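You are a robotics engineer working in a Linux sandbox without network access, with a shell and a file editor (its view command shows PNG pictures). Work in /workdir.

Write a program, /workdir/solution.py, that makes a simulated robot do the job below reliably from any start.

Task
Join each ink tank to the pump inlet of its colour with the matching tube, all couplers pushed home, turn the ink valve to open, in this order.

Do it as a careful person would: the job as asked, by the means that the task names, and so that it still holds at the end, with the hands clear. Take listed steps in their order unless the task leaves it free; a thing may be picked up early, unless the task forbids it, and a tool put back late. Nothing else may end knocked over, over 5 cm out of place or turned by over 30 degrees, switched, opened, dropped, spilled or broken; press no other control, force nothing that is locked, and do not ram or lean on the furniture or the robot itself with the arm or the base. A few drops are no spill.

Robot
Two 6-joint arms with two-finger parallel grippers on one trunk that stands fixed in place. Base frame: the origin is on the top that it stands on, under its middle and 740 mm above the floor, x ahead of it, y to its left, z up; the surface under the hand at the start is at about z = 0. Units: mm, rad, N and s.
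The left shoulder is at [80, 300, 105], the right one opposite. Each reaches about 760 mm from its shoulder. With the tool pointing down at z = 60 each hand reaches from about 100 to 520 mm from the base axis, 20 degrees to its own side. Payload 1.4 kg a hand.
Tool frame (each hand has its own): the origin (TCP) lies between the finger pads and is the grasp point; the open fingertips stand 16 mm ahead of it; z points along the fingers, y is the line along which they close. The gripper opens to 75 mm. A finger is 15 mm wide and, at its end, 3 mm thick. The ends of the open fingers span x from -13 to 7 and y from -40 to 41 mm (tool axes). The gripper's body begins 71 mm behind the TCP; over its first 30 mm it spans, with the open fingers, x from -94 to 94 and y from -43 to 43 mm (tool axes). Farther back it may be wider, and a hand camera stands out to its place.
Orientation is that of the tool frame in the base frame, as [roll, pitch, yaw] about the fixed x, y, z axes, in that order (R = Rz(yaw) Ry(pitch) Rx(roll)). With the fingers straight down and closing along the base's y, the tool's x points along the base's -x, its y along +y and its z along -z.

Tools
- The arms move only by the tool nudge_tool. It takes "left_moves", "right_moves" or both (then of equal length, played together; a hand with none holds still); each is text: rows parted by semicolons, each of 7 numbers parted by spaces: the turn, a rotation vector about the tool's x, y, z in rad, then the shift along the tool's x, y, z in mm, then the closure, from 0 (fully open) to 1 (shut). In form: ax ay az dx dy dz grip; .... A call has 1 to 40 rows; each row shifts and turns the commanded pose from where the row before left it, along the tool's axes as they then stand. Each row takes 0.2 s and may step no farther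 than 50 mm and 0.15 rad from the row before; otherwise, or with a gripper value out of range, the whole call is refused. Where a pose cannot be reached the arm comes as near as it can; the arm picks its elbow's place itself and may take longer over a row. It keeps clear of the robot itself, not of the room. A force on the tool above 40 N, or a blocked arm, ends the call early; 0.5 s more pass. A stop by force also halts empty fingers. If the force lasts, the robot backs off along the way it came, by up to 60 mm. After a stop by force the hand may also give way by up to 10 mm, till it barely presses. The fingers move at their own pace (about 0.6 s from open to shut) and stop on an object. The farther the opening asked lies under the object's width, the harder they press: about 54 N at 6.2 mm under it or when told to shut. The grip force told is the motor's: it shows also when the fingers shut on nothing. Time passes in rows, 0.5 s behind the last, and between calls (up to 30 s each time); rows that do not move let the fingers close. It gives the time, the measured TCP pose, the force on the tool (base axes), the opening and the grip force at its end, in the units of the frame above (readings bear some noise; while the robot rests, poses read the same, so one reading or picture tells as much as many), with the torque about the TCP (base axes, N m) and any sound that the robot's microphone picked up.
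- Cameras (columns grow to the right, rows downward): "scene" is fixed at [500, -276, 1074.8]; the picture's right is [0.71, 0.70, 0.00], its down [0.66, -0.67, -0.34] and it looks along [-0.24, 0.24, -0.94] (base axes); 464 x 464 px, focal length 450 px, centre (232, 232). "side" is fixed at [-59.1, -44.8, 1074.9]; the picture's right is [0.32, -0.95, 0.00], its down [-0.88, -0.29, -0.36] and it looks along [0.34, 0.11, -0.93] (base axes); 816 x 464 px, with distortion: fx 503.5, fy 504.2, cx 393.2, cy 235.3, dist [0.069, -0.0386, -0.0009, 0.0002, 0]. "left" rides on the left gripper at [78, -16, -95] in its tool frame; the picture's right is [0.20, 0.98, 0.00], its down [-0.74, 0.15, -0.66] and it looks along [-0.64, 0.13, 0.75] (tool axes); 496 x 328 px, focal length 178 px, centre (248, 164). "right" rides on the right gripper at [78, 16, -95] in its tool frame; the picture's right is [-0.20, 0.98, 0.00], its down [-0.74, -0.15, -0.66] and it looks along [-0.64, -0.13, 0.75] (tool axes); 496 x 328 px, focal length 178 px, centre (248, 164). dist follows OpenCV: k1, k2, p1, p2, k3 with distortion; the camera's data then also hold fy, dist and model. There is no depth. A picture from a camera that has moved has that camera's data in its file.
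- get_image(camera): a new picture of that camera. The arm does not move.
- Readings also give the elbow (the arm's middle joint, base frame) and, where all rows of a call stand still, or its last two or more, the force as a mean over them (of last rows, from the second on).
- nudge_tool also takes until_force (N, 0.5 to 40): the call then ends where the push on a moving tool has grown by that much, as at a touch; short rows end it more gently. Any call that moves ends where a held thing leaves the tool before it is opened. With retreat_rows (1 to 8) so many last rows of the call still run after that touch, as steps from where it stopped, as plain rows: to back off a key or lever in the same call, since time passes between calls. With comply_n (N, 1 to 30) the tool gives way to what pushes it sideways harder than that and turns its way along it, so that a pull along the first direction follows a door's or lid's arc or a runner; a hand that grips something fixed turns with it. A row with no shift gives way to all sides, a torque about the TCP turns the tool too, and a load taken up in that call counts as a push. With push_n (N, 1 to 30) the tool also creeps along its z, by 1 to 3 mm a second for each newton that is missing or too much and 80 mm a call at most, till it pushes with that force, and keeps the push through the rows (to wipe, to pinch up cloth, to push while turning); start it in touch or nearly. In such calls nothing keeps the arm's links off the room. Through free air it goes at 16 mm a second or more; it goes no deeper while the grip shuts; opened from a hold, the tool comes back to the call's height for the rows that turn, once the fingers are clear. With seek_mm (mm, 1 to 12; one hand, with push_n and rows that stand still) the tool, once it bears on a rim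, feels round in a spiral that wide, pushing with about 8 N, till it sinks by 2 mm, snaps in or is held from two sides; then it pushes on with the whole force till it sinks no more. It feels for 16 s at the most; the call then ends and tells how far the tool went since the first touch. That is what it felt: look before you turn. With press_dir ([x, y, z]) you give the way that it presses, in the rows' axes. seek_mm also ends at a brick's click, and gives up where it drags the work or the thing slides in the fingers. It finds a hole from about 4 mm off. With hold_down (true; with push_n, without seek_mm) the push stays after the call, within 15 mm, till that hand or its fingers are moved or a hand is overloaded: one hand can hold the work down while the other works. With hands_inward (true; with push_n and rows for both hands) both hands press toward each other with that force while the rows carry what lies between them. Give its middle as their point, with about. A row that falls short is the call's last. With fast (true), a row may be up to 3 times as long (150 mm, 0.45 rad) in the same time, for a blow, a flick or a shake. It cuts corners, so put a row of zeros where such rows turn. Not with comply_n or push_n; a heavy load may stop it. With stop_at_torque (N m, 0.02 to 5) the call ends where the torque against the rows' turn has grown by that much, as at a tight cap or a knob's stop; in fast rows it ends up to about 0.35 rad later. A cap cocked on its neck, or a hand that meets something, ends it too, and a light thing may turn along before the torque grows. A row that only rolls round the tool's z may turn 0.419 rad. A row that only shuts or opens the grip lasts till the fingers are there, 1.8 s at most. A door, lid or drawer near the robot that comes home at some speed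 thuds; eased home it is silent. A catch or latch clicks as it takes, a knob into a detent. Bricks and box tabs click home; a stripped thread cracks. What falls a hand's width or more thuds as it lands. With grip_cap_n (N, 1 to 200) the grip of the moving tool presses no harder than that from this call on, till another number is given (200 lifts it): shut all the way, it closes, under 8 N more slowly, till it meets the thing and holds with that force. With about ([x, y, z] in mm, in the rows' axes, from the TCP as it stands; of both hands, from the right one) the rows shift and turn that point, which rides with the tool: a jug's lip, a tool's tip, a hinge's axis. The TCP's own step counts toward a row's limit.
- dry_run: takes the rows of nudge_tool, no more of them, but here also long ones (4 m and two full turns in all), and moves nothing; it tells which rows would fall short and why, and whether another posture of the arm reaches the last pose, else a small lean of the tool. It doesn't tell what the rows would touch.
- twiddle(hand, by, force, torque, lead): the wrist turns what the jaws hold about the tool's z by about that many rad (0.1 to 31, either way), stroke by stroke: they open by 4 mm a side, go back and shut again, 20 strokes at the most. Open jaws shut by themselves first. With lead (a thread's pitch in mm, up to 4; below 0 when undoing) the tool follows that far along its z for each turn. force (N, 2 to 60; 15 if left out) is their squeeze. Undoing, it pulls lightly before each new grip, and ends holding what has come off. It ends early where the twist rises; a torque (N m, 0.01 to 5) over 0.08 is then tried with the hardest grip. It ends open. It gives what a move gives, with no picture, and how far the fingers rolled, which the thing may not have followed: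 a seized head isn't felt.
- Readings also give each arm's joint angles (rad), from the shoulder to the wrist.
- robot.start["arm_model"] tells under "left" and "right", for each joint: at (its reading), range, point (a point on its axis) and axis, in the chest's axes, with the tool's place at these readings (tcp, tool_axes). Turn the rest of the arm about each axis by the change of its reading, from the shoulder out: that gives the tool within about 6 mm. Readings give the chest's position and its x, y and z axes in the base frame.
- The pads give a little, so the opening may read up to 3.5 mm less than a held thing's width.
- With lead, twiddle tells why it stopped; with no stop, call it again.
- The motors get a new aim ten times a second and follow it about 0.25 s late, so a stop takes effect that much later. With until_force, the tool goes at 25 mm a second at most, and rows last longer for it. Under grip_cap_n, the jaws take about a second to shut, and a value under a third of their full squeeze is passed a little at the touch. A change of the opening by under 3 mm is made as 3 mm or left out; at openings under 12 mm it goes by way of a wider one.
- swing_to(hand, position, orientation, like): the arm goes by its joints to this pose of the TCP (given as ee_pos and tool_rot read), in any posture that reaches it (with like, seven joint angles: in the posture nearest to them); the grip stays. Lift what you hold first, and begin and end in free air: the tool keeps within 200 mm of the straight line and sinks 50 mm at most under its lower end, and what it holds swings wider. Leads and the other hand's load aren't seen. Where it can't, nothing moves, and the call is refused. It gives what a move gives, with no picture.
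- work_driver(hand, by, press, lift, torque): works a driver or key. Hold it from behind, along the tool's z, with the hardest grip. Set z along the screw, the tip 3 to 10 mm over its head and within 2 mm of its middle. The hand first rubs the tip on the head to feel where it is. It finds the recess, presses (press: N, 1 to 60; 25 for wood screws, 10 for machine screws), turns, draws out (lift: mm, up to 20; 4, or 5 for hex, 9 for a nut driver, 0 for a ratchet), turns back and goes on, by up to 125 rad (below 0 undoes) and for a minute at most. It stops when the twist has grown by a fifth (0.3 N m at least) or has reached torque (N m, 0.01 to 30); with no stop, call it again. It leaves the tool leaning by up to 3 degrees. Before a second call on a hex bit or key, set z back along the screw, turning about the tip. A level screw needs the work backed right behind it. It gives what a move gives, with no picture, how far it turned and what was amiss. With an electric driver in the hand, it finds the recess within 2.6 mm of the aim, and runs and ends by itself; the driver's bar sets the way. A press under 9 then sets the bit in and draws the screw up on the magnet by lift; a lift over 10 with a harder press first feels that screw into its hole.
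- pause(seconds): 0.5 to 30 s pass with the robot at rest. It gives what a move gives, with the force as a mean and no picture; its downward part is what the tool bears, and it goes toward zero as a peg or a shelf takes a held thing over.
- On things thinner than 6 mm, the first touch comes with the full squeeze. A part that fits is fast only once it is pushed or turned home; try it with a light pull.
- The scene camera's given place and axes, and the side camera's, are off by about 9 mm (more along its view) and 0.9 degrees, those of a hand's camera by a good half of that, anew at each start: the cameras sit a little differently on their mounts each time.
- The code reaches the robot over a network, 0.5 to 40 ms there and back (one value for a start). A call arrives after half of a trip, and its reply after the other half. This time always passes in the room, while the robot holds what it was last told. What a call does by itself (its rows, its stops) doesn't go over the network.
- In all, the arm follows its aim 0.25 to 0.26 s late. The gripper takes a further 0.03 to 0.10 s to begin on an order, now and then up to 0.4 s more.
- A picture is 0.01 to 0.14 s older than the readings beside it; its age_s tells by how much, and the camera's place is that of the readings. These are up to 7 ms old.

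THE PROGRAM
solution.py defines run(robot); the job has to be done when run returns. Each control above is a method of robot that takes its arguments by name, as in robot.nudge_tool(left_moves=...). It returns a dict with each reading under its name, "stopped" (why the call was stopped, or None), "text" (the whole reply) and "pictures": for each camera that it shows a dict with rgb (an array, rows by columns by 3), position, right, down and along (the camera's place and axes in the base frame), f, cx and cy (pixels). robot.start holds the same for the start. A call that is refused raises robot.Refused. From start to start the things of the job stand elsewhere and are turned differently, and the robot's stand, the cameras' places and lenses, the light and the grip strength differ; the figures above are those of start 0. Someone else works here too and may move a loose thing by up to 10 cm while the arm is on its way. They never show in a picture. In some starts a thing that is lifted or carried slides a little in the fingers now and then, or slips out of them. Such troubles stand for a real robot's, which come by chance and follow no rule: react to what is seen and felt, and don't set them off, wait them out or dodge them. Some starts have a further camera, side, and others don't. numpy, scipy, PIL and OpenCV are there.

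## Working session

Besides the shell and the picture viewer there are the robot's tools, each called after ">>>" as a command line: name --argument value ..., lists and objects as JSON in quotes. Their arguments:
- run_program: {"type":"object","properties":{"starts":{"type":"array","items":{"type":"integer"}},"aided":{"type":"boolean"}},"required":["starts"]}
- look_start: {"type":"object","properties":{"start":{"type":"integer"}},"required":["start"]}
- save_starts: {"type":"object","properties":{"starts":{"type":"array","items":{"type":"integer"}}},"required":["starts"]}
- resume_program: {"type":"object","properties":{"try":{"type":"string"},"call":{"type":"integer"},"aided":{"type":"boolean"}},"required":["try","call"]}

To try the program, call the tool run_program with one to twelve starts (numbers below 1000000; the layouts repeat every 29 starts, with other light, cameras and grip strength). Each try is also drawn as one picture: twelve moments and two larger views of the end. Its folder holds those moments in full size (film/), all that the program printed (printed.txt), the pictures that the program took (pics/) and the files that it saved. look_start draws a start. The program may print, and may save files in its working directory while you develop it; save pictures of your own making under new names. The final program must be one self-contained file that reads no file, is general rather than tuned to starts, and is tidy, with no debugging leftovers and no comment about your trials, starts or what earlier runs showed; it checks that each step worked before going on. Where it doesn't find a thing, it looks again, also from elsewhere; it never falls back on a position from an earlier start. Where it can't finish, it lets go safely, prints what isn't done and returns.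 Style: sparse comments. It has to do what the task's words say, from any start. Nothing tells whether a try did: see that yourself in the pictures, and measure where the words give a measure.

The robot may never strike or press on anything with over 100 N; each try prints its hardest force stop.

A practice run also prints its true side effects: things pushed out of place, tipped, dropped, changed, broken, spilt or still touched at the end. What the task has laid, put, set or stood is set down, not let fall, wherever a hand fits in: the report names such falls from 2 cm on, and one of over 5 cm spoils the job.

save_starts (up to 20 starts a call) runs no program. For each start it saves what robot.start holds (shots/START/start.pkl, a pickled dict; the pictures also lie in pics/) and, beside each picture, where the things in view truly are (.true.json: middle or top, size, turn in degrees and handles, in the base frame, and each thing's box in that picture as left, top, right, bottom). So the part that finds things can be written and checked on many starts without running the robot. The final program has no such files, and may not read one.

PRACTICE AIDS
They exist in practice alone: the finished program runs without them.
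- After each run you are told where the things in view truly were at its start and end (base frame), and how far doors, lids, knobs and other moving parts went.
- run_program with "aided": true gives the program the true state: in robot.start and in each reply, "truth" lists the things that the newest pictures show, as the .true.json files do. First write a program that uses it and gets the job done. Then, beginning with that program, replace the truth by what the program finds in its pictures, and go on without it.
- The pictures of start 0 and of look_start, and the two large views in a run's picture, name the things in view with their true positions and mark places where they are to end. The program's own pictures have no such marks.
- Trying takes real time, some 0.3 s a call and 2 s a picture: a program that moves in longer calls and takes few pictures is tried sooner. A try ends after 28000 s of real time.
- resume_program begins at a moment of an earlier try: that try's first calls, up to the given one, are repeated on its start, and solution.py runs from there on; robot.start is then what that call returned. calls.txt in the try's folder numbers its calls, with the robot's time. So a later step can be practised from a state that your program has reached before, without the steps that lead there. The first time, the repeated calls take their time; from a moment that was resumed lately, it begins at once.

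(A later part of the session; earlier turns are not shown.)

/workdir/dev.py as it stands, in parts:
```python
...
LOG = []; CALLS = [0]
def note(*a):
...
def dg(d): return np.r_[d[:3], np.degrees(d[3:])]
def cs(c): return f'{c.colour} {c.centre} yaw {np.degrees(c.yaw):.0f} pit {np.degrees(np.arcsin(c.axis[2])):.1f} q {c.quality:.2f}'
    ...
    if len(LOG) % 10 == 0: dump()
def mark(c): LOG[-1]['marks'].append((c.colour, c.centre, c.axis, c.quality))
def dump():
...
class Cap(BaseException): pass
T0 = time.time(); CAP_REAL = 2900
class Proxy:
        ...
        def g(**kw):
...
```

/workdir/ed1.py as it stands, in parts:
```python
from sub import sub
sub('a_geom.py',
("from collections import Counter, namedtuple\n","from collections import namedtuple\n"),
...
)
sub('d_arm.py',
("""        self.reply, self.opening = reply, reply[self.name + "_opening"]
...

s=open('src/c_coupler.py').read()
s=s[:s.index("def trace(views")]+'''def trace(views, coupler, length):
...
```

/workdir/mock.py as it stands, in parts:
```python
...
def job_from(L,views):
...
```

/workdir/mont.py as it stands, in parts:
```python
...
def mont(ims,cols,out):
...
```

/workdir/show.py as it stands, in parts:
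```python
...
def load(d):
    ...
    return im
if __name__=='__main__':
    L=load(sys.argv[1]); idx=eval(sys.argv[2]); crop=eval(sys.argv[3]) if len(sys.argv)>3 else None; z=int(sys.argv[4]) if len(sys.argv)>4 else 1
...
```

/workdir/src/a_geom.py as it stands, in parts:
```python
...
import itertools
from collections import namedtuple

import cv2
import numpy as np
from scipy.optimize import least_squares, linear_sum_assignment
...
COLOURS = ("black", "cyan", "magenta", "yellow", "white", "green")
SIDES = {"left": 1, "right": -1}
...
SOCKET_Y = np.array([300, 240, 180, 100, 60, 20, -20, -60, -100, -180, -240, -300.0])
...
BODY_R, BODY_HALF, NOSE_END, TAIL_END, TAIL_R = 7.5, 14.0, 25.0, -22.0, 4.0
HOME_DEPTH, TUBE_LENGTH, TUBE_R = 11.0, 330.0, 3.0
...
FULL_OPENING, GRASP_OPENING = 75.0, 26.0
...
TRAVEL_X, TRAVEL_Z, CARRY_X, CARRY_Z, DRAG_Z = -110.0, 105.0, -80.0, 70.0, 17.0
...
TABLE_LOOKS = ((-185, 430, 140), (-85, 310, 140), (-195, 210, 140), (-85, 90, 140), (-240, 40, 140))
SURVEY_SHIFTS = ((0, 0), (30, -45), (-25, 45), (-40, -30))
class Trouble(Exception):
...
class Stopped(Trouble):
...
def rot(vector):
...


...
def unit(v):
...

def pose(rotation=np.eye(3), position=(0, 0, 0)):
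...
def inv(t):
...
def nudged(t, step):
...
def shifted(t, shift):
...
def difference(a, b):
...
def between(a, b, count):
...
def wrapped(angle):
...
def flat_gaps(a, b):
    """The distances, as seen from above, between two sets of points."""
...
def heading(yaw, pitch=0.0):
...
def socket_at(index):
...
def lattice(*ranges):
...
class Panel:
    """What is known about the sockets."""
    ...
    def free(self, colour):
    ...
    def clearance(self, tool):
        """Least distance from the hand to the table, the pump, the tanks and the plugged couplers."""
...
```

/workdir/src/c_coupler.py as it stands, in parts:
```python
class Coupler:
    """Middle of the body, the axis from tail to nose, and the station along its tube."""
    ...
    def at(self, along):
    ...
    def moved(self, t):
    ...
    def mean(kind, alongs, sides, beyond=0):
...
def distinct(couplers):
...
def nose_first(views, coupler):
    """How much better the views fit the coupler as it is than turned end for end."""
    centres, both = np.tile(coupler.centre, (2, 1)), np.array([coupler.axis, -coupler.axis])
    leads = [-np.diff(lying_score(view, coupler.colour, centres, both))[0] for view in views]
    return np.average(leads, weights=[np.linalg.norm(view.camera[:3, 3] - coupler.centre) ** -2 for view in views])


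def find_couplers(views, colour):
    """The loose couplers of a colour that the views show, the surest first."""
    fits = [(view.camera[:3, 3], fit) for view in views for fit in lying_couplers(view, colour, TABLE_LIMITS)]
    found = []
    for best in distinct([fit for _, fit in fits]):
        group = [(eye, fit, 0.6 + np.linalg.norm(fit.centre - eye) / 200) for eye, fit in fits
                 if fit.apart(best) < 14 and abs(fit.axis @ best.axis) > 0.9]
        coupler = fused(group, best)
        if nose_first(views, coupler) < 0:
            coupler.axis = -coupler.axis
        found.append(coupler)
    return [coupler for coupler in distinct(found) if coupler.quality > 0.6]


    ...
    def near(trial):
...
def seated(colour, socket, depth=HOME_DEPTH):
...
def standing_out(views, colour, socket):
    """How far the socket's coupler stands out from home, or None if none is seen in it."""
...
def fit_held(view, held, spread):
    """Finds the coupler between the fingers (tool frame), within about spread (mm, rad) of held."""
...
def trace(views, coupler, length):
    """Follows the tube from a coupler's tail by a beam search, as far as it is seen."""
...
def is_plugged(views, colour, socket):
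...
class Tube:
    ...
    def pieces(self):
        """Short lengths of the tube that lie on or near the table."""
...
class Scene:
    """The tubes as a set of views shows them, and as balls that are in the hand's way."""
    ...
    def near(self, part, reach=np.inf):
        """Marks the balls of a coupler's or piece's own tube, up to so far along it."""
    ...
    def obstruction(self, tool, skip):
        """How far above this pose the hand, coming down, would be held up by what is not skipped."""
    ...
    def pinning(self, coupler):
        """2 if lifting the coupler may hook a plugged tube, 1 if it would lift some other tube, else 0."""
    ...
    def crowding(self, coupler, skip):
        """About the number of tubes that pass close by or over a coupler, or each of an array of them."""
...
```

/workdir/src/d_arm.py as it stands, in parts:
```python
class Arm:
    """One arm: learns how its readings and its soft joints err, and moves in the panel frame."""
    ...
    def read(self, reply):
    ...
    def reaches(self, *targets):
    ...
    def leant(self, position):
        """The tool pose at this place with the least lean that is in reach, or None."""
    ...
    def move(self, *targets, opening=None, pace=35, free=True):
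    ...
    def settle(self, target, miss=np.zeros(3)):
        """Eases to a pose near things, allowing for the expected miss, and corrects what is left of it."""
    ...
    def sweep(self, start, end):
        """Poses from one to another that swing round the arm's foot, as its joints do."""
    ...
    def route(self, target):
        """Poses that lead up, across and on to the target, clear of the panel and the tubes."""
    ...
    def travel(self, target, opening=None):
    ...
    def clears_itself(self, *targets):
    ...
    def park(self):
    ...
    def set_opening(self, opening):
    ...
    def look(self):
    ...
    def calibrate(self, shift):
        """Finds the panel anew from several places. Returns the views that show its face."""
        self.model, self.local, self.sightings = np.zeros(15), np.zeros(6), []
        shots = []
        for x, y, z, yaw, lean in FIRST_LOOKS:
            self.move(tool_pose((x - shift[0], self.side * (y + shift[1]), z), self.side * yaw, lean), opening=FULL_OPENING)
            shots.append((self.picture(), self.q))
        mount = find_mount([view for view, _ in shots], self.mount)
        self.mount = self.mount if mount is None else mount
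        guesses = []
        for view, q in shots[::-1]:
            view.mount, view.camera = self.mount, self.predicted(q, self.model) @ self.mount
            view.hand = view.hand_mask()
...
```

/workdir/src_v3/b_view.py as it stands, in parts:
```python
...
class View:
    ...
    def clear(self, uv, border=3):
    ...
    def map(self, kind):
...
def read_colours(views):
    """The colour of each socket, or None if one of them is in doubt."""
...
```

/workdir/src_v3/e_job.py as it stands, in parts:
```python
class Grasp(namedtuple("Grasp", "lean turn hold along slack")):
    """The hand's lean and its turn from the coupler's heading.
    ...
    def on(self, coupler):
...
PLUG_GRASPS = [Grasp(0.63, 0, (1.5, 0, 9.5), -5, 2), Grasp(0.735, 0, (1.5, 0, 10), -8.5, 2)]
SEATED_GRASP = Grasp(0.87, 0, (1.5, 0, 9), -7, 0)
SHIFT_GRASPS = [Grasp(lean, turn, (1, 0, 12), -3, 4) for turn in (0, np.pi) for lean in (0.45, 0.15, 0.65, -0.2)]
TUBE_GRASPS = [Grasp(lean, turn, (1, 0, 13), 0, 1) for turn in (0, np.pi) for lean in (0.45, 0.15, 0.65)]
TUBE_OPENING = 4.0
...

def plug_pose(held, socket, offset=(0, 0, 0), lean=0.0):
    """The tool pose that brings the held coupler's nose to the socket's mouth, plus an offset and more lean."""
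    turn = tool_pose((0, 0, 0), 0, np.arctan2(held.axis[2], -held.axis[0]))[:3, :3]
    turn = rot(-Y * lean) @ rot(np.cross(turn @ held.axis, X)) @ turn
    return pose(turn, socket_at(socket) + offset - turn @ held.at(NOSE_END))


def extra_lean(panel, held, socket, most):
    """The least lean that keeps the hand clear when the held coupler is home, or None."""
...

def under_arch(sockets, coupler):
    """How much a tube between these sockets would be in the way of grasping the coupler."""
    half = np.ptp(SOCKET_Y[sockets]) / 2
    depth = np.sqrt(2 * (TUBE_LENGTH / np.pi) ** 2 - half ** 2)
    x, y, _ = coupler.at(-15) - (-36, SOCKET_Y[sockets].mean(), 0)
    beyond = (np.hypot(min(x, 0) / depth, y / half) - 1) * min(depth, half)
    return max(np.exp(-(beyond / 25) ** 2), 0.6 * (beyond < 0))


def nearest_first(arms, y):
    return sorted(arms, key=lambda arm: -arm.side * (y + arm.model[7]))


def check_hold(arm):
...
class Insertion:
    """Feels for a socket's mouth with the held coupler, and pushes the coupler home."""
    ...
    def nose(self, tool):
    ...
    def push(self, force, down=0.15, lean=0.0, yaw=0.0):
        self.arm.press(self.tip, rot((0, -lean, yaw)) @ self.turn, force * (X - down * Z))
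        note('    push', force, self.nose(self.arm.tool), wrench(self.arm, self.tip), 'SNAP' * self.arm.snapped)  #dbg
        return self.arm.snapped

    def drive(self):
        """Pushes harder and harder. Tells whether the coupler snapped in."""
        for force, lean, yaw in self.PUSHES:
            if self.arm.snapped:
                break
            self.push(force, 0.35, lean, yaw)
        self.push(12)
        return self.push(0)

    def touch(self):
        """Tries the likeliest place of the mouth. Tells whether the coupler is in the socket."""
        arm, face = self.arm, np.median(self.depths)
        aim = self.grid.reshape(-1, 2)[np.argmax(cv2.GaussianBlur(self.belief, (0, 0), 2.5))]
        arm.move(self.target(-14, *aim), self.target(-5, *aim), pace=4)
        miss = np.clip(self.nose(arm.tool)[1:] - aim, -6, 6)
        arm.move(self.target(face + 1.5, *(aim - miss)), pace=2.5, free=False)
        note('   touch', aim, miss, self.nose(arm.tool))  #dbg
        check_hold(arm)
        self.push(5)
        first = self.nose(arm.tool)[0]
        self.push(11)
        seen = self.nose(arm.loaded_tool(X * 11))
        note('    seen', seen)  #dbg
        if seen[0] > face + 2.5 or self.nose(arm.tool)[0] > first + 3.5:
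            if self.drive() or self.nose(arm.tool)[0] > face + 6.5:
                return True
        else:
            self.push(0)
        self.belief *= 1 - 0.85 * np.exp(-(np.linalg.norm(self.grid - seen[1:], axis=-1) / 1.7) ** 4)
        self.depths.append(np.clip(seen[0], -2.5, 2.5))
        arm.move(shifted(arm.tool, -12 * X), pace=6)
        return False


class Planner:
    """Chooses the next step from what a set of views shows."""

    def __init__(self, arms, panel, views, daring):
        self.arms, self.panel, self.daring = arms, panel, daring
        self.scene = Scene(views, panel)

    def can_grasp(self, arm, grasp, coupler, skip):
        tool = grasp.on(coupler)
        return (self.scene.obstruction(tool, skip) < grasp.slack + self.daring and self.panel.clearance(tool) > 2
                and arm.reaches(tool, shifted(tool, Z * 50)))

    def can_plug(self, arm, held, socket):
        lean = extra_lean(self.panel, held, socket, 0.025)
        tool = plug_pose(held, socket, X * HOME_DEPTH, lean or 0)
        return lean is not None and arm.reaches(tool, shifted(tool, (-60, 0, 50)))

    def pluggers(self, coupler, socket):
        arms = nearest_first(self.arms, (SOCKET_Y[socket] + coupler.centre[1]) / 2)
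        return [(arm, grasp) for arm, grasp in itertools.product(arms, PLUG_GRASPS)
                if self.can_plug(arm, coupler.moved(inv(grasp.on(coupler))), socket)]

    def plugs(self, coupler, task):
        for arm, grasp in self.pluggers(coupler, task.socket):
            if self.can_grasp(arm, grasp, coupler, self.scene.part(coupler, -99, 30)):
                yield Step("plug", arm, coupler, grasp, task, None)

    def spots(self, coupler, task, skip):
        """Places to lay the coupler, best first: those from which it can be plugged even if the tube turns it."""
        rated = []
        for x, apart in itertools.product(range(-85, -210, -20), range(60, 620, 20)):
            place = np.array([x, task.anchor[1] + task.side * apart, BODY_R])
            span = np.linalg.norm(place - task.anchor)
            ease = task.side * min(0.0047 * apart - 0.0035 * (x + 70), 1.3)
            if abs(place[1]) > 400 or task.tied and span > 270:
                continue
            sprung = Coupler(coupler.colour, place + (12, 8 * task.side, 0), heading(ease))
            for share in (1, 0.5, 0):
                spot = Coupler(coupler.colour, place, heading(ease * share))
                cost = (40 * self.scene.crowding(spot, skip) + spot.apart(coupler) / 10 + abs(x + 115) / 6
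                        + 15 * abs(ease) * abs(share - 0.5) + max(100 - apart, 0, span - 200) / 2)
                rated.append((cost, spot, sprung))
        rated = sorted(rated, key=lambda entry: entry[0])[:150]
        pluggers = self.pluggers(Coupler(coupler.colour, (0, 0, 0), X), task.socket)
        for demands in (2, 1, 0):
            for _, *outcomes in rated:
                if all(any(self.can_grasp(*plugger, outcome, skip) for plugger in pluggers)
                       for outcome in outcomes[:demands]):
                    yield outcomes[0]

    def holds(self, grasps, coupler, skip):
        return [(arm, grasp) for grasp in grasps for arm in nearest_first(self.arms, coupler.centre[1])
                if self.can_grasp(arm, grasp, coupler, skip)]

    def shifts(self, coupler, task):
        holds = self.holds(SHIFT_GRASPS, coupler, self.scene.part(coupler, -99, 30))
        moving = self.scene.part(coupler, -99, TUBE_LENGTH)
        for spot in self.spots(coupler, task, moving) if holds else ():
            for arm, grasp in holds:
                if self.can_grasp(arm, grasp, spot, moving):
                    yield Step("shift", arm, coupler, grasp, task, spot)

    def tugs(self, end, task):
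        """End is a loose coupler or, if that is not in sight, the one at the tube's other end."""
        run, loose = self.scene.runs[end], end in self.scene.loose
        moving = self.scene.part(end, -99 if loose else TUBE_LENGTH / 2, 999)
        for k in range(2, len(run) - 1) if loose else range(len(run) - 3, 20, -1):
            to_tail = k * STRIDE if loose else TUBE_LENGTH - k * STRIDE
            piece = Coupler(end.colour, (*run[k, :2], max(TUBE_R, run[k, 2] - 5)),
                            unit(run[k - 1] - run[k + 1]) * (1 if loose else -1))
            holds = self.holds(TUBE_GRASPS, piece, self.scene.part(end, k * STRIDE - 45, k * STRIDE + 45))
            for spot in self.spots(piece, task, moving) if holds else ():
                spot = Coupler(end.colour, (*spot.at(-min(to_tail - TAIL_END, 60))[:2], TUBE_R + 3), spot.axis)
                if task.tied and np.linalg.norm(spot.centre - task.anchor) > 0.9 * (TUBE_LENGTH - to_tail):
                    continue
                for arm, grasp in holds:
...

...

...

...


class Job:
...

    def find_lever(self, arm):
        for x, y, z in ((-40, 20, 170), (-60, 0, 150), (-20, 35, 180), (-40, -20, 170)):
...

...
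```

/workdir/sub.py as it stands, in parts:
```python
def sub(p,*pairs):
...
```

```bash
cd /workdir; cat > ed2.py <<'E'
from sub import sub
sub('c_coupler.py',
("""        if nose_first(views, coupler) < 0:
            coupler.axis = -coupler.axis
        found.append(coupler)
    return [coupler for coupler in distinct(found) if coupler.quality > 0.6]
""","""        if coupler.quality > 0.6:
            coupler.axis = coupler.axis * (1 if nose_first(views, coupler) > 0 else -1)
            found.append(coupler)
    return distinct(found)
"""),
("""    return np.average(leads, weights=[np.linalg.norm(view.camera[:3, 3] - coupler.centre) ** -2 for view in views])
""","""    lead = np.average(leads, weights=[np.linalg.norm(view.camera[:3, 3] - coupler.centre) ** -2 for view in views])
    behind, ahead = (len(trace(views, Coupler(coupler.colour, coupler.centre, axis), 48)) for axis in both)
    return lead + 0.03 * (behind - ahead)
"""))
s=open('src/e_job.py').read()
a=s.index("TUBE_GRASPS ="); b=s.index("def plug_pose")
s=s[:a]+'''TUBE_GRASPS = [Grasp(lean, turn, (1, 0, 12), 0, 3) for lean in (0.15, 0.45, 0.7) for turn in (0, np.pi)]
TUBE_OPENING = 4.0

# "plug" takes a coupler to its socket. "shift" lays it at a spot, for a better grasp. "drag" pulls a piece of
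# a tube over the table to a spot, to get its couplers into the open.
Step = namedtuple("Step", "kind arm part grasp spot socket", defaults=[None])
EFFORT = {"plug": 0, "shift": 35, "drag": 80}
# Side is 1 if the socket is the left one of its colour, else -1. Other is the coupler at the tube's other end.
Task = namedtuple("Task", "end other socket side")


'''+s[b:]
a=s.index("def under_arch"); b=s.index("def nearest_first")
s=s[:a]+'''def intrusion(arches, coupler):
    """How deep couplers lie in the ground taken by tubes that hang between these pairs of sockets."""
    deepest = np.full(coupler.centre.shape[:-1], -99.0)
    for sockets, (along, margin) in itertools.product(arches, ((-10, 36), (NOSE_END, 18))):
        half = np.ptp(SOCKET_Y[sockets]) / 2
        depth = np.sqrt(max(2 * (TUBE_LENGTH / np.pi) ** 2 - half ** 2, 0))
        x, y, _ = (coupler.at(along) - (HOME_DEPTH - NOSE_END + TAIL_END, SOCKET_Y[sockets].mean(), 0)).T
        share = (abs(np.minimum(x, 0) / (depth + margin)) ** 2.2 + abs(y / (half + margin)) ** 2.2) ** (1 / 2.2)
        deepest = np.maximum(deepest, (1 - share) * (min(depth, half) + margin))
    return deepest


def sprung(anchor, place, side):
    """A coupler at this place, turned as the tube from the anchor turns it."""
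    x, y, _ = place - anchor.centre
    bow = np.interp(np.hypot(x, y), (60, 180, 240, 300), (1.57, 1.22, 1.08, 0.6))
    return Coupler(anchor.colour, place, heading(np.arctan2(y, x) - side * bow))


def landing(task):
    """About where the tube's other coupler comes to lie when the first one is plugged."""
    x, y, _ = task.other.centre - socket_at(task.socket)
    place = np.array([np.clip(x, -195, -75), SOCKET_Y[task.socket] - task.side * np.clip(-task.side * y, 120, 200), BODY_R])
    return sprung(seated(task.end.colour, task.socket), place, -task.side)


'''+s[b:]
s=s.replace('''        """Pushes harder and harder. Tells whether the coupler snapped in."""
        for force, lean, yaw in self.PUSHES:
            if self.arm.snapped:
                break
            self.push(force, 0.35, lean, yaw)
        self.push(12)
        return self.push(0)
''','''        """Pushes harder and harder till the coupler snaps in. Fails if the nose slides off instead."""
        start, drift = self.nose(self.arm.tool), 0
        for force, lean, yaw in self.PUSHES:
            if not self.arm.snapped and drift < 5:
                self.push(force, 0.35, lean, yaw)
                drift = np.linalg.norm((self.nose(self.arm.tool) - start)[1:])
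        self.push(12)
        self.push(0)
        if drift >= 5 and not self.arm.snapped:
            raise Stopped(f"the {self.held.colour} coupler slid off its socket")
''').replace('''        return self.arm.snapped

    def drive''','''
    def drive''').replace('''            if self.drive() or self.nose(arm.tool)[0] > face + 6.5:
''','''            self.drive()
            if arm.snapped or self.nose(arm.tool)[0] > face + 6.5:
''')
a=s.index("class Planner:"); b=s.index("    def find_lever")
s=s[:a]+'''class Planner:
    """Chooses the next step from what a set of views shows. The greater its daring, the less room it asks for."""

    def __init__(self, arms, panel, views, history, daring):
        self.arms, self.panel, self.history, self.daring = arms, panel, history, daring
        self.scene = Scene(views, panel)
        self.untied = [tube for tube in self.scene.tubes if not tube.plugged]
        self.hanging = [panel.sockets(colour) for colour in COLOURS if not panel.free(colour)]
        self.feet = np.array([arm.foot for arm in arms])
        self.pluggers, self.effort = cache(self.pluggers), cache(self.effort)

    def tries(self, tube, kind):
        return sum(step.kind == kind for step in self.history[tube.colour])

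    def can_grasp(self, arm, grasp, part, skip):
        tool = grasp.on(part)
        return (self.scene.obstruction(tool, skip) < grasp.slack + 3 * self.daring ** 2
                and self.panel.clearance(tool) > 1 and arm.reaches(tool, shifted(tool, Z * 50)))

    def can_lift(self, coupler):
        return self.scene.pinning(coupler) <= self.daring

    def pluggers(self, socket):
        """The arms and grasps with which a coupler can be pushed into this socket."""
        found, model = [], Coupler(None, (0, 0, 0), X)
        for arm, grasp in itertools.product(nearest_first(self.arms, SOCKET_Y[socket]), PLUG_GRASPS):
            held = model.moved(inv(grasp.on(model)))
            lean = extra_lean(self.panel, held, socket, 0.025)
            tool = plug_pose(held, socket, X * HOME_DEPTH, lean or 0)
            if lean is not None and arm.reaches(tool, shifted(tool, (-60, 0, 50))):
                found.append((arm, grasp))
        return found

    def holds(self, grasps, part, skip):
        return [(arm, grasp) for arm in nearest_first(self.arms, part.centre[1]) for grasp in grasps
                if self.can_grasp(arm, grasp, part, skip)]

    def unease(self, coupler, arches, skip):
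        """What speaks against leaving couplers where they are."""
        x, y, _ = coupler.centre.T
        cramped = np.maximum(260 - flat_gaps(coupler.centre, self.feet).min(1).reshape(np.shape(x)), 0)
        return (2.5 * np.clip(intrusion(arches, coupler) + 12, 0, 70) + 40 * self.scene.crowding(coupler, skip)
                + cramped / 2 + np.maximum(-225 - x, 0) + np.maximum(abs(y) - 480, 0))

    def plugs(self, task):
        coupler, tied = task.end, len(self.panel.free(task.end.colour)) == 1
        for arm, grasp in self.pluggers(task.socket) if self.can_lift(coupler) else ():
            if self.can_grasp(arm, grasp, coupler, self.scene.near(coupler, 30)):
                yield Step("plug", arm, coupler, grasp, coupler if tied else landing(task), task.socket)

    def spots(self, task, skip):
        """Places to lay a coupler, best first: those from which it can be plugged, however the tube turns it."""
        anchor, rated = task.other.centre, []
        tried = [task.end] + [step.spot for step in self.history[task.end.colour] if step.kind == "shift"]
        for x, apart in itertools.product(range(-85, -230, -20), range(60, 280, 20)):
            spot = sprung(task.other, np.array([x, anchor[1] + task.side * apart, BODY_R]), task.side)
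            span, haul = spot.apart(task.other), np.linalg.norm(spot.centre - socket_at(task.socket))
            if span < 275 and spot.apart(task.end) > 35:
                rated.append((self.unease(spot, self.hanging, skip) + haul / 10 + max(span - 220, 0) / 2 + 15 * abs(spot.yaw)
                              + sum(max(60 - spot.apart(other), 0) for other in tried), spot))
        rated.sort(key=lambda entry: entry[0])
        for turns in ((0.25, -0.25), (0,), ()):
            for _, spot in rated[:40]:
                outcomes = [spot.nudged(np.r_[0, 0, 0, 0, 0, turn]) for turn in turns]
                if all(any(self.can_grasp(*plugger, outcome, skip) for plugger in self.pluggers(task.socket))
                       for outcome in outcomes):
                    yield spot

    def shifts(self, task):
        coupler, moving = task.end, self.scene.near(task.end, TUBE_LENGTH / 2)
        holds = self.can_lift(coupler) and self.holds(SHIFT_GRASPS, coupler, self.scene.near(coupler, 30))
        for spot in self.spots(task, moving) if holds else ():
            for share, (arm, grasp) in itertools.product((1, 0.6), holds):
                laid = Coupler(spot.colour, spot.centre, heading(share * spot.yaw))
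                if self.can_grasp(arm, grasp, laid, moving):
                    yield Step("shift", arm, coupler, grasp, laid)
                    break

    def berths(self, tube, piece, arches):
        """Goals to drag a piece to, with how its couplers' lot changes and how far they turn as they trail it."""
        skip, free_ends = self.scene.near(piece), tube.ends[len(tube.plugged):]
        trailing = [end for end in free_ends if abs(end.station - piece.station) < TUBE_LENGTH / 2 + 35]
        if not trailing:
            return []
        goals = lattice(np.arange(-380, -120, 20), piece.centre[1] + np.arange(-240, 241, 20), (TUBE_R,)).reshape(-1, 3)
        pulls, lead = goals - piece.centre, piece.centre - np.mean([end.centre for end in trailing], 0)
        lengths = np.hypot(*pulls.T[:2])
        angles = wrapped(np.arctan2(pulls[:, 1], pulls[:, 0]) - np.arctan2(lead[1], lead[0]))
        turns = angles - 2 * np.arctan(np.tan(angles / 2) * np.exp(-lengths / np.linalg.norm(lead)))
        middle = abs(piece.station - TUBE_LENGTH / 2) / 2 if len(trailing) == 2 else 25
        costs, turned = lengths / 12 + 20 * abs(turns) + middle, rot(np.outer(turns, Z))
        for end in trailing:
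            outcomes = Coupler(end.colour, goals + turned @ (end.centre - piece.centre), turned @ end.axis)
            costs += self.unease(outcomes, arches, skip) - self.unease(end, arches, skip)
        costs += 15 * self.scene.crowding(Coupler(piece.colour, goals, turned @ piece.axis), skip)
        good = (lengths > 35) & (abs(angles) < 1.4) & (flat_gaps(goals, self.feet).min(1) > 175)
        for anchor in tube.plugged:
            good &= flat_gaps(goals, anchor.at(TAIL_END))[:, 0] < 0.88 * piece.station
        return [(costs[k], piece, Coupler(piece.colour, goals[k], turned[k] @ piece.axis)) for k in np.flatnonzero(good)]

    def drags(self, tube, arches, worst=np.inf):
        """Ways to pull a tube's loose couplers clear of these arches, best first."""
        holds = {piece: self.holds(TUBE_GRASPS, piece, self.scene.near(piece, 45)) for piece in tube.pieces()}
        rated = [berth for piece in holds if holds[piece] for berth in self.berths(tube, piece, arches)]
        for cost, piece, spot in sorted(rated, key=lambda entry: entry[0])[:400]:
            for arm, grasp in holds[piece] if cost < worst else ():
                skip = self.scene.near(piece)
                if self.can_grasp(arm, grasp, spot, skip):
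                    way = [shifted(tool, Z * DRAG_Z) for tool in between(grasp.on(piece), grasp.on(spot), 6)]
                    if arm.reaches(*way) and all(self.scene.obstruction(tool, skip) < 3 for tool in way):
                        note('  berth', f'{cost:.0f}', piece.station)  #dbg
                        yield Step("drag", arm, piece, grasp, spot)
                        break

    def tasks(self, tube):
        """What is left to do for a tube; its left end is for the left socket."""
        free, (first, second) = self.panel.free(tube.colour), tube.ends
        if len(free) == 1:
            return [Task(second, first, free[0], np.sign(SOCKET_Y[free[0]] - first.centre[1]))]
        if np.cross(first.axis + second.axis + X / 2, first.centre - second.centre)[2] < 0:
            first, second = second, first
        return [Task(first, second, free[0], 1), Task(second, first, free[1], -1)]

    def risk(self, task, arches):
        """What speaks against beginning a tube with this task while these arches hang."""
        reach, landed = socket_at(task.socket) - task.other.centre, landing(task)
        return (np.interp(-task.side * reach[1], (-30, 30), (0, 150)) + max(np.linalg.norm(reach) - 200, 0) / 8
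                + np.interp(intrusion(arches, landed), (0, 30), (0, 70)))

    def covers(self, tube, other):
        """Whether the tube, once joined, would hang over a coupler of the other one."""
        return tube is not other and any(intrusion([self.panel.sockets(tube.colour)], end) > 5 for end in other.ends)

    def effort(self, tube, earlier):
        """What it takes to join a tube after these others; one that they would cover is dragged aside first."""
        if any(self.covers(other, tube) for other in earlier):
            return 80 + np.interp(flat_gaps([end.centre for end in tube.ends], self.feet).min(), (260, 340), (50, 0))
        arches = self.hanging + [self.panel.sockets(other.colour) for other in earlier]
        return min(self.risk(task, arches) for task in self.tasks(tube))

    def outlook(self, tube):
        """The least effort for the other loose tubes if this one is joined first."""
        return min(sum(self.effort(other, frozenset((tube, *order[:k]))) for k, other in enumerate(order))
                   for order in itertools.permutations(set(self.untied) - {tube}))

    def options(self, tube):
        """Pairs of a cost and of steps that lead on with this tube. What has been tried often costs more."""
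        tasks, base, covered = self.tasks(tube), 10 * len(self.history[tube.colour]), []
        risks = [0]
        if not tube.plugged:
            risks = [self.outlook(tube) + self.risk(task, self.hanging) for task in tasks]
            covered = [other for other in self.untied if self.covers(tube, other)]
        for other in covered:
            arches = [self.panel.sockets(colour) for colour in COLOURS if colour != other.colour]
            yield base + min(risks) + 45 * self.tries(other, "drag"), self.drags(other, arches, -10)
        base += 70 * len(covered) - 1000 * len(tube.plugged)
        for task, risk in zip(tasks, risks):
            if task.end in tube.loose:
                cost = base + risk + 15 * self.scene.crowding(task.end, self.scene.near(task.end))
                note(' option', cs(task.end), 'to', SOCKET_Y[task.socket], f'cost {cost:.0f} pin', self.scene.pinning(task.end), [o.colour for o in covered])  #dbg
                for kind, steps in (("plug", self.plugs(task)), ("shift", self.shifts(task))):
                    yield cost + EFFORT[kind] + 25 * self.tries(tube, kind) + 100 * (len(tube.ends) > len(tube.plugged + tube.loose)), steps
        yield base + min(risks) + EFFORT["drag"] + 25 * self.tries(tube, "drag"), self.drags(tube, self.hanging)

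    def steps(self, colours):
        """Possible steps for tubes of these colours, best first."""
        options = [option for tube in self.scene.tubes if tube.colour in colours for option in self.options(tube)]
        for _, steps in sorted(options, key=lambda option: option[0]):
            yield from itertools.islice(steps, 3)


class Job:
    def __init__(self, robot):
        self.panel = Panel()
        self.arms = [Arm(robot, name, self.panel) for name in SIDES]
        self.history = {colour: [] for colour in COLOURS}

    def use(self, arm):
        for other in self.arms:
            if other is not arm:
                other.park()
        return arm

    def find_panel(self):
        for shift in SURVEY_SHIFTS:
            with suppress(Trouble):
                views = [view for arm in self.arms[::-1] for view in self.use(arm).calibrate(shift)]
                left, right = self.arms
                note('  panel', left.model[6:8], right.model[6:8], len(left.sightings), len(right.sightings))  #dbg
                if min(len(left.sightings), len(right.sightings)) >= 3 and abs(left.model[7] - right.model[7]) < 28:
                    colours = read_colours(views)
                    if colours:
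                        self.panel.colours = colours
                        return
        raise Trouble("the sockets were not found")

    def look_from(self, arm, places):
        views = []
        for place in places:
            target = arm.leant(place)
            if target is not None:
                self.use(arm).travel(target, FULL_OPENING)
                views.append(arm.look())
        return views

    def look_along(self, arm, places):
        """Views from places given across the robot's own middle, beginning at the nearer end."""
        places = sorted(((x, y - arm.model[7], z) for x, y, z in places), key=lambda place: place[1])
        return self.look_from(arm, places[::1 if arm.tool[1, 3] < places[len(places) // 2][1] else -1])

    def close_views(self, socket):
        """More and more views of a socket from near by."""
        y, views = SOCKET_Y[socket], []
        for place in ((-60, y, 125), (-45, y + 20, 135), (-90, y - 20, 120)):
            views += self.look_from(nearest_first(self.arms, y)[0], [place])
            yield views

    def survey(self, variant=0):
        """Views of the whole table, from other places for each variant. Frees a socket that has lost its coupler."""
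        back, aside = SURVEY_SHIFTS[variant % len(SURVEY_SHIFTS)]
        views = []
        for arm in sorted(self.arms, key=lambda arm: arm.parked):
            views += self.look_along(arm, [(x - back, arm.side * (y + aside), z) for x, y, z in TABLE_LOOKS])
        for socket in sorted(self.panel.plugged):
            sets = itertools.chain([views], self.close_views(socket))
            if not any(is_plugged(some, self.panel.colours[socket], socket) for some in sets):
                note('LOST', socket)  #dbg
                self.panel.plugged.discard(socket)
        return views

    def glance(self, y):
        """Views of the table around this y."""
        arm = min(nearest_first(self.arms, y), key=lambda arm: arm.parked or arm.side * (y + arm.model[7]) < -40)
        y += arm.model[7]
        return self.look_along(arm, [(-195, y - 90, 140), (-85, y - 30, 135), (-140, y + 30, 130), (-195, y + 90, 140)])

    def choose(self, steps):
        """The first of the steps that the arm can get to without meeting the robot itself, or None."""
        for step in steps:
            if self.use(step.arm).clears_itself(*step.arm.route(step.grasp.on(step.part))):
                return step
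            note('  refused', step.kind, step.arm.name, cs(step.part))  #dbg
        return None

    @staticmethod
    def approach(step, find):
        """Brings the open fingers round the step's part, finding it anew on the way down. Returns it."""
        arm, part = step.arm, step.part
        for height in (45, 20):
            above_it = shifted(step.grasp.on(part), Z * height - 8 * part.axis * np.cos(step.grasp.turn))
            if height == 45:
                arm.travel(above_it, GRASP_OPENING)
            else:
                arm.move(above_it, pace=15)
            miss = arm.tool[:3, 3] - above_it[:3, 3]
            part = find(arm.look(), part)
            if part is None:
                raise Trouble(f"the {step.part.colour} tube is not where it was seen")
            note('  pre', height, cs(part), miss)  #dbg
            mark(part)  #dbg
        arm.settle(step.grasp.on(part), np.clip(0.6 * miss, -1.5, 1.5))
        return part

    def pick(self, step):
        """Takes the coupler up. Returns it in the tool frame."""
        arm, coupler = step.arm, self.approach(step, refit)
        arm.set_opening(0)
        note('  closed', arm.opening, dg(difference(arm.tool, step.grasp.on(coupler))))  #dbg
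        check_hold(arm)
        held = coupler.moved(inv(arm.tool))
        arm.move(shifted(arm.tool, Z * (CARRY_Z - coupler.centre[2])), pace=15)
        check_hold(arm)
        return Coupler(held.colour, held.centre * [1, 0, 1], unit(held.axis * [1, 0, 1]))

    def drag(self, step):
        """The grip is so light that the tube slips before it can pull a plugged coupler out."""
        arm, goal = step.arm, step.grasp.on(step.spot)
        self.approach(step, refit_piece)
        arm.set_opening(TUBE_OPENING)
        note('  pinched', arm.opening, arm.squeeze)  #dbg
        if arm.squeeze < 0.8:
            raise Trouble(f"the {arm.name} hand does not hold the tube")
        arm.move(shifted(arm.tool, Z * DRAG_Z), shifted(goal, Z * DRAG_Z), shifted(goal, Z * 3), pace=15)
        note('  dragged', arm.opening, arm.squeeze)  #dbg

    @staticmethod
    def bring(arm, held, target):
        """Carries the coupler, low and clear of the plugged ones, to a tool pose."""
        def on_the_way(tool):
            coupler = held.moved(tool)
            return shifted(tool, (min(0, CARRY_X - NOSE_END - coupler.centre[0]), 0, CARRY_Z - coupler.centre[2]))

        arm.move(*arm.sweep(on_the_way(arm.tool), on_the_way(target)), target, pace=20)

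    def measure(self, arm, held, socket):
        """Finds the coupler in the fingers, with the table behind it."""
        fits = []
        for offset in ((CARRY_X, 0, 18), (CARRY_X - 20, 20, 30)):
            targets = [plug_pose(held, socket, offset, lean) for lean in (-0.45, -0.3, -0.15, 0)]
            self.bring(arm, held, next((t for t in targets if arm.reaches(t) and self.panel.clearance(t) > 6), targets[-1]))
            check_hold(arm)
            fits.append(fit_held(arm.look(), held, (2.5, 0.04)))
            note('  held', cs(held), '->', cs(fits[-1]), arm.opening)  #dbg
            mark(fits[-1].moved(arm.tool))  #dbg
            if fits[-1].quality > 0.45:
                break
        best = max(fits, key=lambda fit: fit.quality)
        if best.quality < 0.33:
            raise Trouble(f"the {held.colour} coupler does not sit well in the fingers")
        return best

    def plug(self, arm, held, socket):
        for _ in range(3):
            held = self.measure(arm, held, socket)
            lean = extra_lean(self.panel, held, socket, 0.075)
            if lean is None:
                raise Trouble("the hand would touch a tank")
            insertion = Insertion(arm, held, socket, lean)
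            arm.move(insertion.target(-40, 0, 8), insertion.target(-16, 0, 0), pace=15)
            arm.look()
            with suppress(Stopped):
                if any(insertion.touch() for _ in range(5)):
                    return
            check_hold(arm)
            arm.move(shifted(arm.tool, -25 * X), pace=8)
        raise Trouble(f"the {held.colour} coupler does not go in")

    def push_home(self, arm, socket, depth):
        """Takes a new hold of a coupler that is in its socket, and pushes it in."""
        coupler = seated(self.panel.colours[socket], socket, depth)
        tool = SEATED_GRASP.on(coupler)
        self.use(arm).travel(shifted(tool, (-15, 0, 30)), GRASP_OPENING)
        arm.look()
        arm.settle(tool)
        arm.set_opening(0)
        try:
            check_hold(arm)
            Insertion(arm, coupler.moved(inv(arm.tool)), socket, 0).drive()
        finally:
            self.let_go(arm)

    def lay(self, arm, held, grasp, spot):
        tool = grasp.on(spot)
        tool = shifted(tool, Z * max(0, spot.centre[2] + 1 - held.moved(tool).centre[2]))
        self.bring(arm, held, shifted(tool, Z * 25))
        arm.move(tool, pace=8, free=False)

    @staticmethod
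    def let_go(arm):
        arm.set_opening(max(GRASP_OPENING, arm.opening + 8 * (arm.grip == 1)))
        back = -arm.tool[:3, 2] * [1, 1, 0]
        arm.move(shifted(arm.tool, 18 * back + 14 * Z), shifted(arm.tool, 40 * back + 50 * Z), pace=12)

    def take(self, step):
        """Does a step. If it fails, a coupler that is in the hand goes back to where it lay."""
        note('STEP', step.kind, step.arm.name, cs(step.part), 'to', step.socket is not None and SOCKET_Y[step.socket], np.array(step.grasp[:2]), cs(step.spot), 't', step.arm.reply['t'])  #dbg
        arm, history = self.use(step.arm), self.history[step.part.colour]
        history.append(step)
        try:
            if step.kind == "drag":
                self.drag(step)
            elif step.kind == "shift":
                self.lay(arm, self.pick(step), step.grasp, step.spot)
            else:
                self.plug(arm, self.pick(step), step.socket)
                self.panel.plugged.add(step.socket)
                history.clear()
        except Trouble:
            if arm.grip == 1 and arm.opening > 2 and arm.tool[2, 3] > step.part.centre[2] + 22:
                self.lay(arm, step.part.moved(inv(step.grasp.on(step.part))), step.grasp, step.part)
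            raise
        finally:
            self.let_go(arm)
        if step.kind == "plug" and not arm.snapped:
            self.push_home(arm, step.socket, HOME_DEPTH - 2)

    def all_home(self):
        """Looks at every socket, and pushes in a coupler that stands out. Tells whether all were home."""
        views, sound = self.survey(), True
        for socket in sorted(self.panel.plugged):
            for some in itertools.chain([views], self.close_views(socket)):
                out = standing_out(some, self.panel.colours[socket], socket)
                if out is not None and out <= 2.5:
                    break
            note('  seat', socket, self.panel.colours[socket], out, len(some) * (some is not views))  #dbg
            if out is not None and out > 2.5:
                arm = nearest_first(self.arms, SOCKET_Y[socket])[0]
                self.push_home(arm, socket, HOME_DEPTH - out)
                sound &= not arm.snapped
        return sound and not self.unjoined()

    def unjoined(self):
        return [colour for colour in COLOURS if self.panel.free(colour)]

    def next_step(self, last):
        """Goes on with the tube of the last step if a glance shows how, else plans from the whole table."""
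        colour = last and last.part.colour
        if last and len(self.history[colour]) < 3 and (len(self.panel.free(colour)) == 1 or last.kind == "shift"):
            planner = Planner(self.arms, self.panel, self.glance(last.spot.centre[1]), self.history, 0)
            step = self.choose(itertools.takewhile(lambda step: step.kind != "drag", planner.steps([colour])))
            planned(planner, step)  #dbg
            if step:
                return step
        for variant, daring in enumerate((0, 0, 1, 2)):
            views = self.survey(variant + sum(map(len, self.history.values())) // 6)
            begun = [colour for colour in COLOURS if len(self.panel.free(colour)) == 1]
            tried = max(len(self.history[colour]) for colour in self.unjoined())
            planner = Planner(self.arms, self.panel, views, self.history, min(max(daring, tried // 4), 2))
            step = self.choose(planner.steps(begun if begun and daring < 2 else self.unjoined()))
            planned(planner, step)  #dbg
            if step:
                return step
        return None

    def join_tubes(self):
        step = None
        for _ in range(60):
            try:
                if not self.unjoined() and self.all_home():
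                    return
                if self.unjoined():
                    step = self.next_step(step)
                    if step is None:
                        break
                    self.take(step)
            except Trouble as trouble:
                print(f"Trying again: {trouble}.")
                note('TROUBLE', trouble)  #dbg
        missing = ", ".join(self.unjoined())
        raise Trouble(f"these tubes are not joined: {missing}" if missing else "a coupler may not be home")

'''+s[b:]
open('src/e_job.py','w').write(s)
sub('a_geom.py',("from collections import namedtuple\n","from collections import namedtuple\nfrom contextlib import suppress\nfrom functools import cache\n"))
sub('d_arm.py',("""        shots = []
""","""        shots = []
"""))
s=open('dev.py').read()
s=s.replace("def mark(c)","""def planned(p, step):
    cc = lambda c: (c.colour, c.centre, c.axis)
    LOG[-1].setdefault('plans', []).append(dict(tubes=[(t.colour, t.line, [cc(e) for e in t.ends], len(t.plugged), len(t.loose)) for t in p.scene.tubes], daring=p.daring,
        step=step and (step.kind, step.arm.name, cc(step.part), cc(step.spot), step.socket), feet=p.feet))
def mark(c)""").replace("CAP_REAL = 2900","CAP_REAL = 4200")
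open('dev.py','w').write(s)
E
python3 ed2.py; python3 --version; ./build.sh
cat > tr.py <<'E'
from mock import *
COL=dict(black=(0,0,0),cyan=(255,200,0),magenta=(255,0,255),yellow=(0,220,255),white=(255,255,255),green=(0,160,0))
cc=lambda c:(c.colour,c.centre,c.axis)
def as_plan(p,step=None):
    return dict(tubes=[(t.colour,t.line,[cc(e) for e in t.ends],len(t.plugged),len(t.loose)) for t in p.scene.tubes],daring=p.daring,step=step and (step.kind,step.arm.name,cc(step.part),cc(step.spot),step.socket),feet=p.feet)
def plan(P,title='',k=0.6):
    W,H=int(1100*k),int(440*k)
    im=np.full((H,W,3),175,np.uint8); f=lambda p:(int((550-p[1])*k),int((25-p[0])*k)); g=lambda p:(int((550-p[1])*k),int(H-3-p[2]*k))
    cv2.line(im,f((0,333)),f((0,-333)),(60,60,60),1); cv2.line(im,(0,H-1),(W,H-1),(0,0,0),1); cv2.line(im,(0,0),(0,H),(0,0,0),1)
    for ft in P['feet']: cv2.circle(im,f(ft),int(40*k),(90,90,90),-1)
    for c,line,ends,npl,nl in P['tubes']:
        cv2.polylines(im,[np.array([f(q) for q in line])],False,COL[c],max(2,int(4*k)),cv2.LINE_AA); cv2.polylines(im,[np.array([g(q) for q in line])],False,COL[c],1)
        for i,e in enumerate(ends):
            e=Coupler(*e)
            if i>=npl+nl: cv2.circle(im,f(e.centre),6,COL[c],1); continue
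            cv2.line(im,f(e.at(-9)),f(e.at(9)),COL[c],int(13*k)); cv2.line(im,f(e.at(14)),f(e.at(25)),(90,90,90),2)
    st=P['step']
    if st:
        for e,col in ((st[2],(0,0,255)),(st[3],(255,0,0))):
            e=Coupler(*e); cv2.arrowedLine(im,f(e.at(-14)),f(e.at(25)),col,1,tipLength=.3)
        title+=f" {st[0]} {st[1]} {st[2][0]} {SOCKET_Y[st[4]] if st[4] is not None else ''}"
    cv2.putText(im,title+f" d{P['daring']}",(3,11),0,.42,(0,0,200),1)
    return im
if __name__=='__main__':
    L=pickle.load(open(f'runs/{sys.argv[1]}/log.pkl','rb')); a,b=(eval(sys.argv[2]) if len(sys.argv)>2 else (0,1e9))
    ims=[plan(p,str(e['n'])) for e in L for p in e.get('plans',[]) if a<=e['n']<=b]
    mont(ims,3,'v/a.png')
E
cat > pl.py <<'E'
from tr import *
import show
def go(run,a,b,verbose=False):
    L=load(run); V=[e for e in L if a<e['n']<=b and e['opening']>70]; j=job_from(L,V)
    t=time.process_time(); P=Planner(j.arms,j.panel,j.views,j.history,0); t1=time.process_time()
    if verbose: show.note=print
    st=next(P.steps(j.unjoined()),None)
    print(run,b,len(V),'scene %.1f plan %.1f'%(t1-t,time.process_time()-t1), st and (st.kind,st.arm.name,cs(st.part),st.socket,st.grasp[:2],cs(st.spot)))
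    return plan(as_plan(P,st),f'{run} {b}')
if __name__=='__main__':
    mont([go(*a) for a in eval(sys.argv[1])],3,'v/a.png')
E
python3 pl.py "[('026_start%d'%s,0,25,s==0) for s in (0,1,2,3,4,5,6,12)]+[('024_start7',0,25)]"
```

```text
Python 3.13.15
1972 solution.py
 option black [-106.1  -16.7    7.3] yaw -23 pit 0.1 q 10.17 to 240.0 cost 561 pin 0 ['cyan', 'magenta', 'white']
 option black [-125.3  -77.8    7.5] yaw -22 pit -0.2 q 8.98 to 100.0 cost 693 pin 0 ['cyan', 'magenta', 'white']
 option cyan [-169.1  124.8    7.5] yaw 19 pit -0.5 q 2.29 to 300.0 cost 397 pin 0 ['magenta', 'white']
 option cyan [-151.8   66.6    7.5] yaw 14 pit 0.1 q 1.74 to 60.0 cost 385 pin 0 ['magenta', 'white']
 option magenta [-66.3 323.7   7.6] yaw -8 pit 0.1 q 4.44 to 180.0 cost 607 pin 0 ['cyan', 'white']
 option magenta [-75.3 260.8   7.6] yaw -8 pit -0.0 q 7.40 to 20.0 cost 471 pin 0 ['cyan', 'white']
 option yellow [ -81.8 -174.3    7.4] yaw -23 pit -0.2 q 9.05 to -20.0 cost 236 pin 0 []
 option yellow [-107.  -233.     7.4] yaw -23 pit -0.0 q 7.75 to -300.0 cost 231 pin 0 []
 option white [-50.4 104.3   7.6] yaw -1 pit -0.2 q 7.17 to -60.0 cost 611 pin 0 ['black', 'yellow']
 option white [-55.   39.9   7.5] yaw -1 pit -0.3 q 8.56 to -180.0 cost 472 pin 0 ['black', 'yellow']
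 option green [ -44.1 -330.6    7.5] yaw 9 pit -0.0 q 3.95 to -100.0 cost 402 pin 0 ['yellow']
 option green [ -33.9 -393.1    7.5] yaw 9 pit 0.0 q 2.04 to -240.0 cost 540 pin 0 ['yellow']
026_start0 25 12 scene 4.6 plan 0.1 ('plug', 'right', 'yellow [-107.  -233.     7.4] yaw -23 pit -0.0 q 7.75', 11, (0.735, 0), 'yellow [ -81.8 -174.3    7.5] yaw 42 pit 0.0 q 0.00')
 option black [-47.  -83.8   7.1] yaw -33 pit 0.1 q 4.40 to 240.0 cost 407 pin 0 ['cyan', 'magenta']
 option black [ -81.9 -137.3    6.6] yaw -33 pit -0.2 q 4.78 to 100.0 cost 534 pin 0 ['cyan', 'magenta']
 option cyan [-167.7  121.5    7.5] yaw -8 pit 0.1 q 1.56 to 300.0 cost 121 pin 0 []
 option cyan [-176.5   57.6    7.4] yaw -9 pit -0.2 q 1.27 to 60.0 cost 108 pin 0 []
 option magenta [-183.5  247.3    7.3] yaw 15 pit -0.1 q 3.40 to 180.0 cost 353 pin 0 ['cyan']
 option magenta [-167.1  185.6    7.4] yaw 15 pit -0.1 q 3.40 to 20.0 cost 275 pin 0 ['cyan']
 option yellow [-105.6 -232.5    6.6] yaw 34 pit 0.4 q 4.91 to -20.0 cost 188 pin 0 ['black']
 option yellow [ -71.2 -285.4    3.1] yaw 33 pit -0.6 q 4.01 to -300.0 cost 178 pin 0 ['black']
 option white [-134.6  -69.6    7.6] yaw -5 pit -0.5 q 2.97 to -60.0 cost 201 pin 0 ['black']
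 option white [-145.7 -131.3    8. ] yaw -7 pit -0.8 q 3.20 to -180.0 cost 193 pin 0 ['black']
 option green [-181.6 -340.4    6.6] yaw 30 pit -0.2 q 2.30 to -100.0 cost 572 pin 0 ['black', 'yellow', 'white']
 option green [-150.3 -393.1    6.4] yaw 30 pit 0.2 q 2.51 to -240.0 cost 682 pin 0 ['black', 'yellow', 'white']
  berth -280 165.0
026_start1 25 12 scene 4.4 plan 0.6 ('drag', 'left', 'black [-210.1  -16.7    3. ] yaw 54 pit 0.0 q 0.00', None, (0.7, 3.141592653589793), 'black [-340.    83.3    3. ] yaw 51 pit 0.0 q 0.00')
 option black [-88.6 -12.2   7.4] yaw 18 pit -0.1 q 10.51 to 240.0 cost 517 pin 0 ['cyan', 'magenta', 'white']
 option black [-69.2 -73.    7.4] yaw 18 pit -0.0 q 10.82 to 100.0 cost 651 pin 0 ['cyan', 'magenta', 'white']
 option cyan [-62.7 212.1   7.7] yaw 8 pit 0.4 q 6.50 to 300.0 cost 389 pin 0 ['magenta', 'white']
 option cyan [-58.7 150.7   7.4] yaw 11 pit -0.2 q 5.62 to 60.0 cost 390 pin 0 ['magenta', 'white']
 option magenta [-163.1  249.4    7.5] yaw 16 pit 0.1 q 5.23 to 180.0 cost 459 pin 0 ['cyan', 'white']
 option magenta [-145.5  180.8    7.6] yaw 11 pit -0.5 q 5.87 to 20.0 cost 407 pin 0 ['cyan', 'white']
 option yellow [ -44.5 -171.5    7.5] yaw -4 pit 0.1 q 8.31 to -20.0 cost 256 pin 0 ['black']
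 option yellow [ -50.6 -235.3    7.6] yaw -5 pit 0.2 q 5.36 to -300.0 cost 253 pin 0 ['black']
 option white [-60.9  99.6   7.5] yaw -15 pit -0.5 q 8.68 to -60.0 cost 550 pin 0 ['black', 'yellow']
 option white [-69.1  37.2   7.5] yaw -13 pit -0.1 q 9.88 to -180.0 cost 410 pin 0 ['black', 'yellow']
 option green [-160.7 -203.1    7.6] yaw 4 pit -0.7 q 5.33 to -100.0 cost 426 pin 0 ['black', 'yellow']
 option green [-156.6 -266.9    7.6] yaw 4 pit -0.0 q 5.18 to -240.0 cost 408 pin 0 ['black', 'yellow']
  berth -139 165.0
026_start2 25 12 scene 4.6 plan 0.7 ('drag', 'left', 'black [-240.6  -95.7    3. ] yaw 107 pit 0.0 q 0.00', None, (0.7, 3.141592653589793), 'black [-360.    44.3    3. ] yaw 65 pit 0.0 q 0.00')
 option black [-75.  -29.8   7.1] yaw 4 pit 0.3 q 9.24 to 240.0 cost 415 pin 0 ['cyan', 'white']
 option black [-71.7 -93.4   7.1] yaw 3 pit -0.1 q 9.29 to 100.0 cost 547 pin 0 ['cyan', 'white']
 option cyan [-63.1 232.5   7.6] yaw -8 pit 1.0 q 5.62 to 300.0 cost 272 pin 0 ['white']
 option cyan [-70.3 169.6   7.2] yaw -7 pit -0.2 q 5.21 to 60.0 cost 272 pin 0 ['white']
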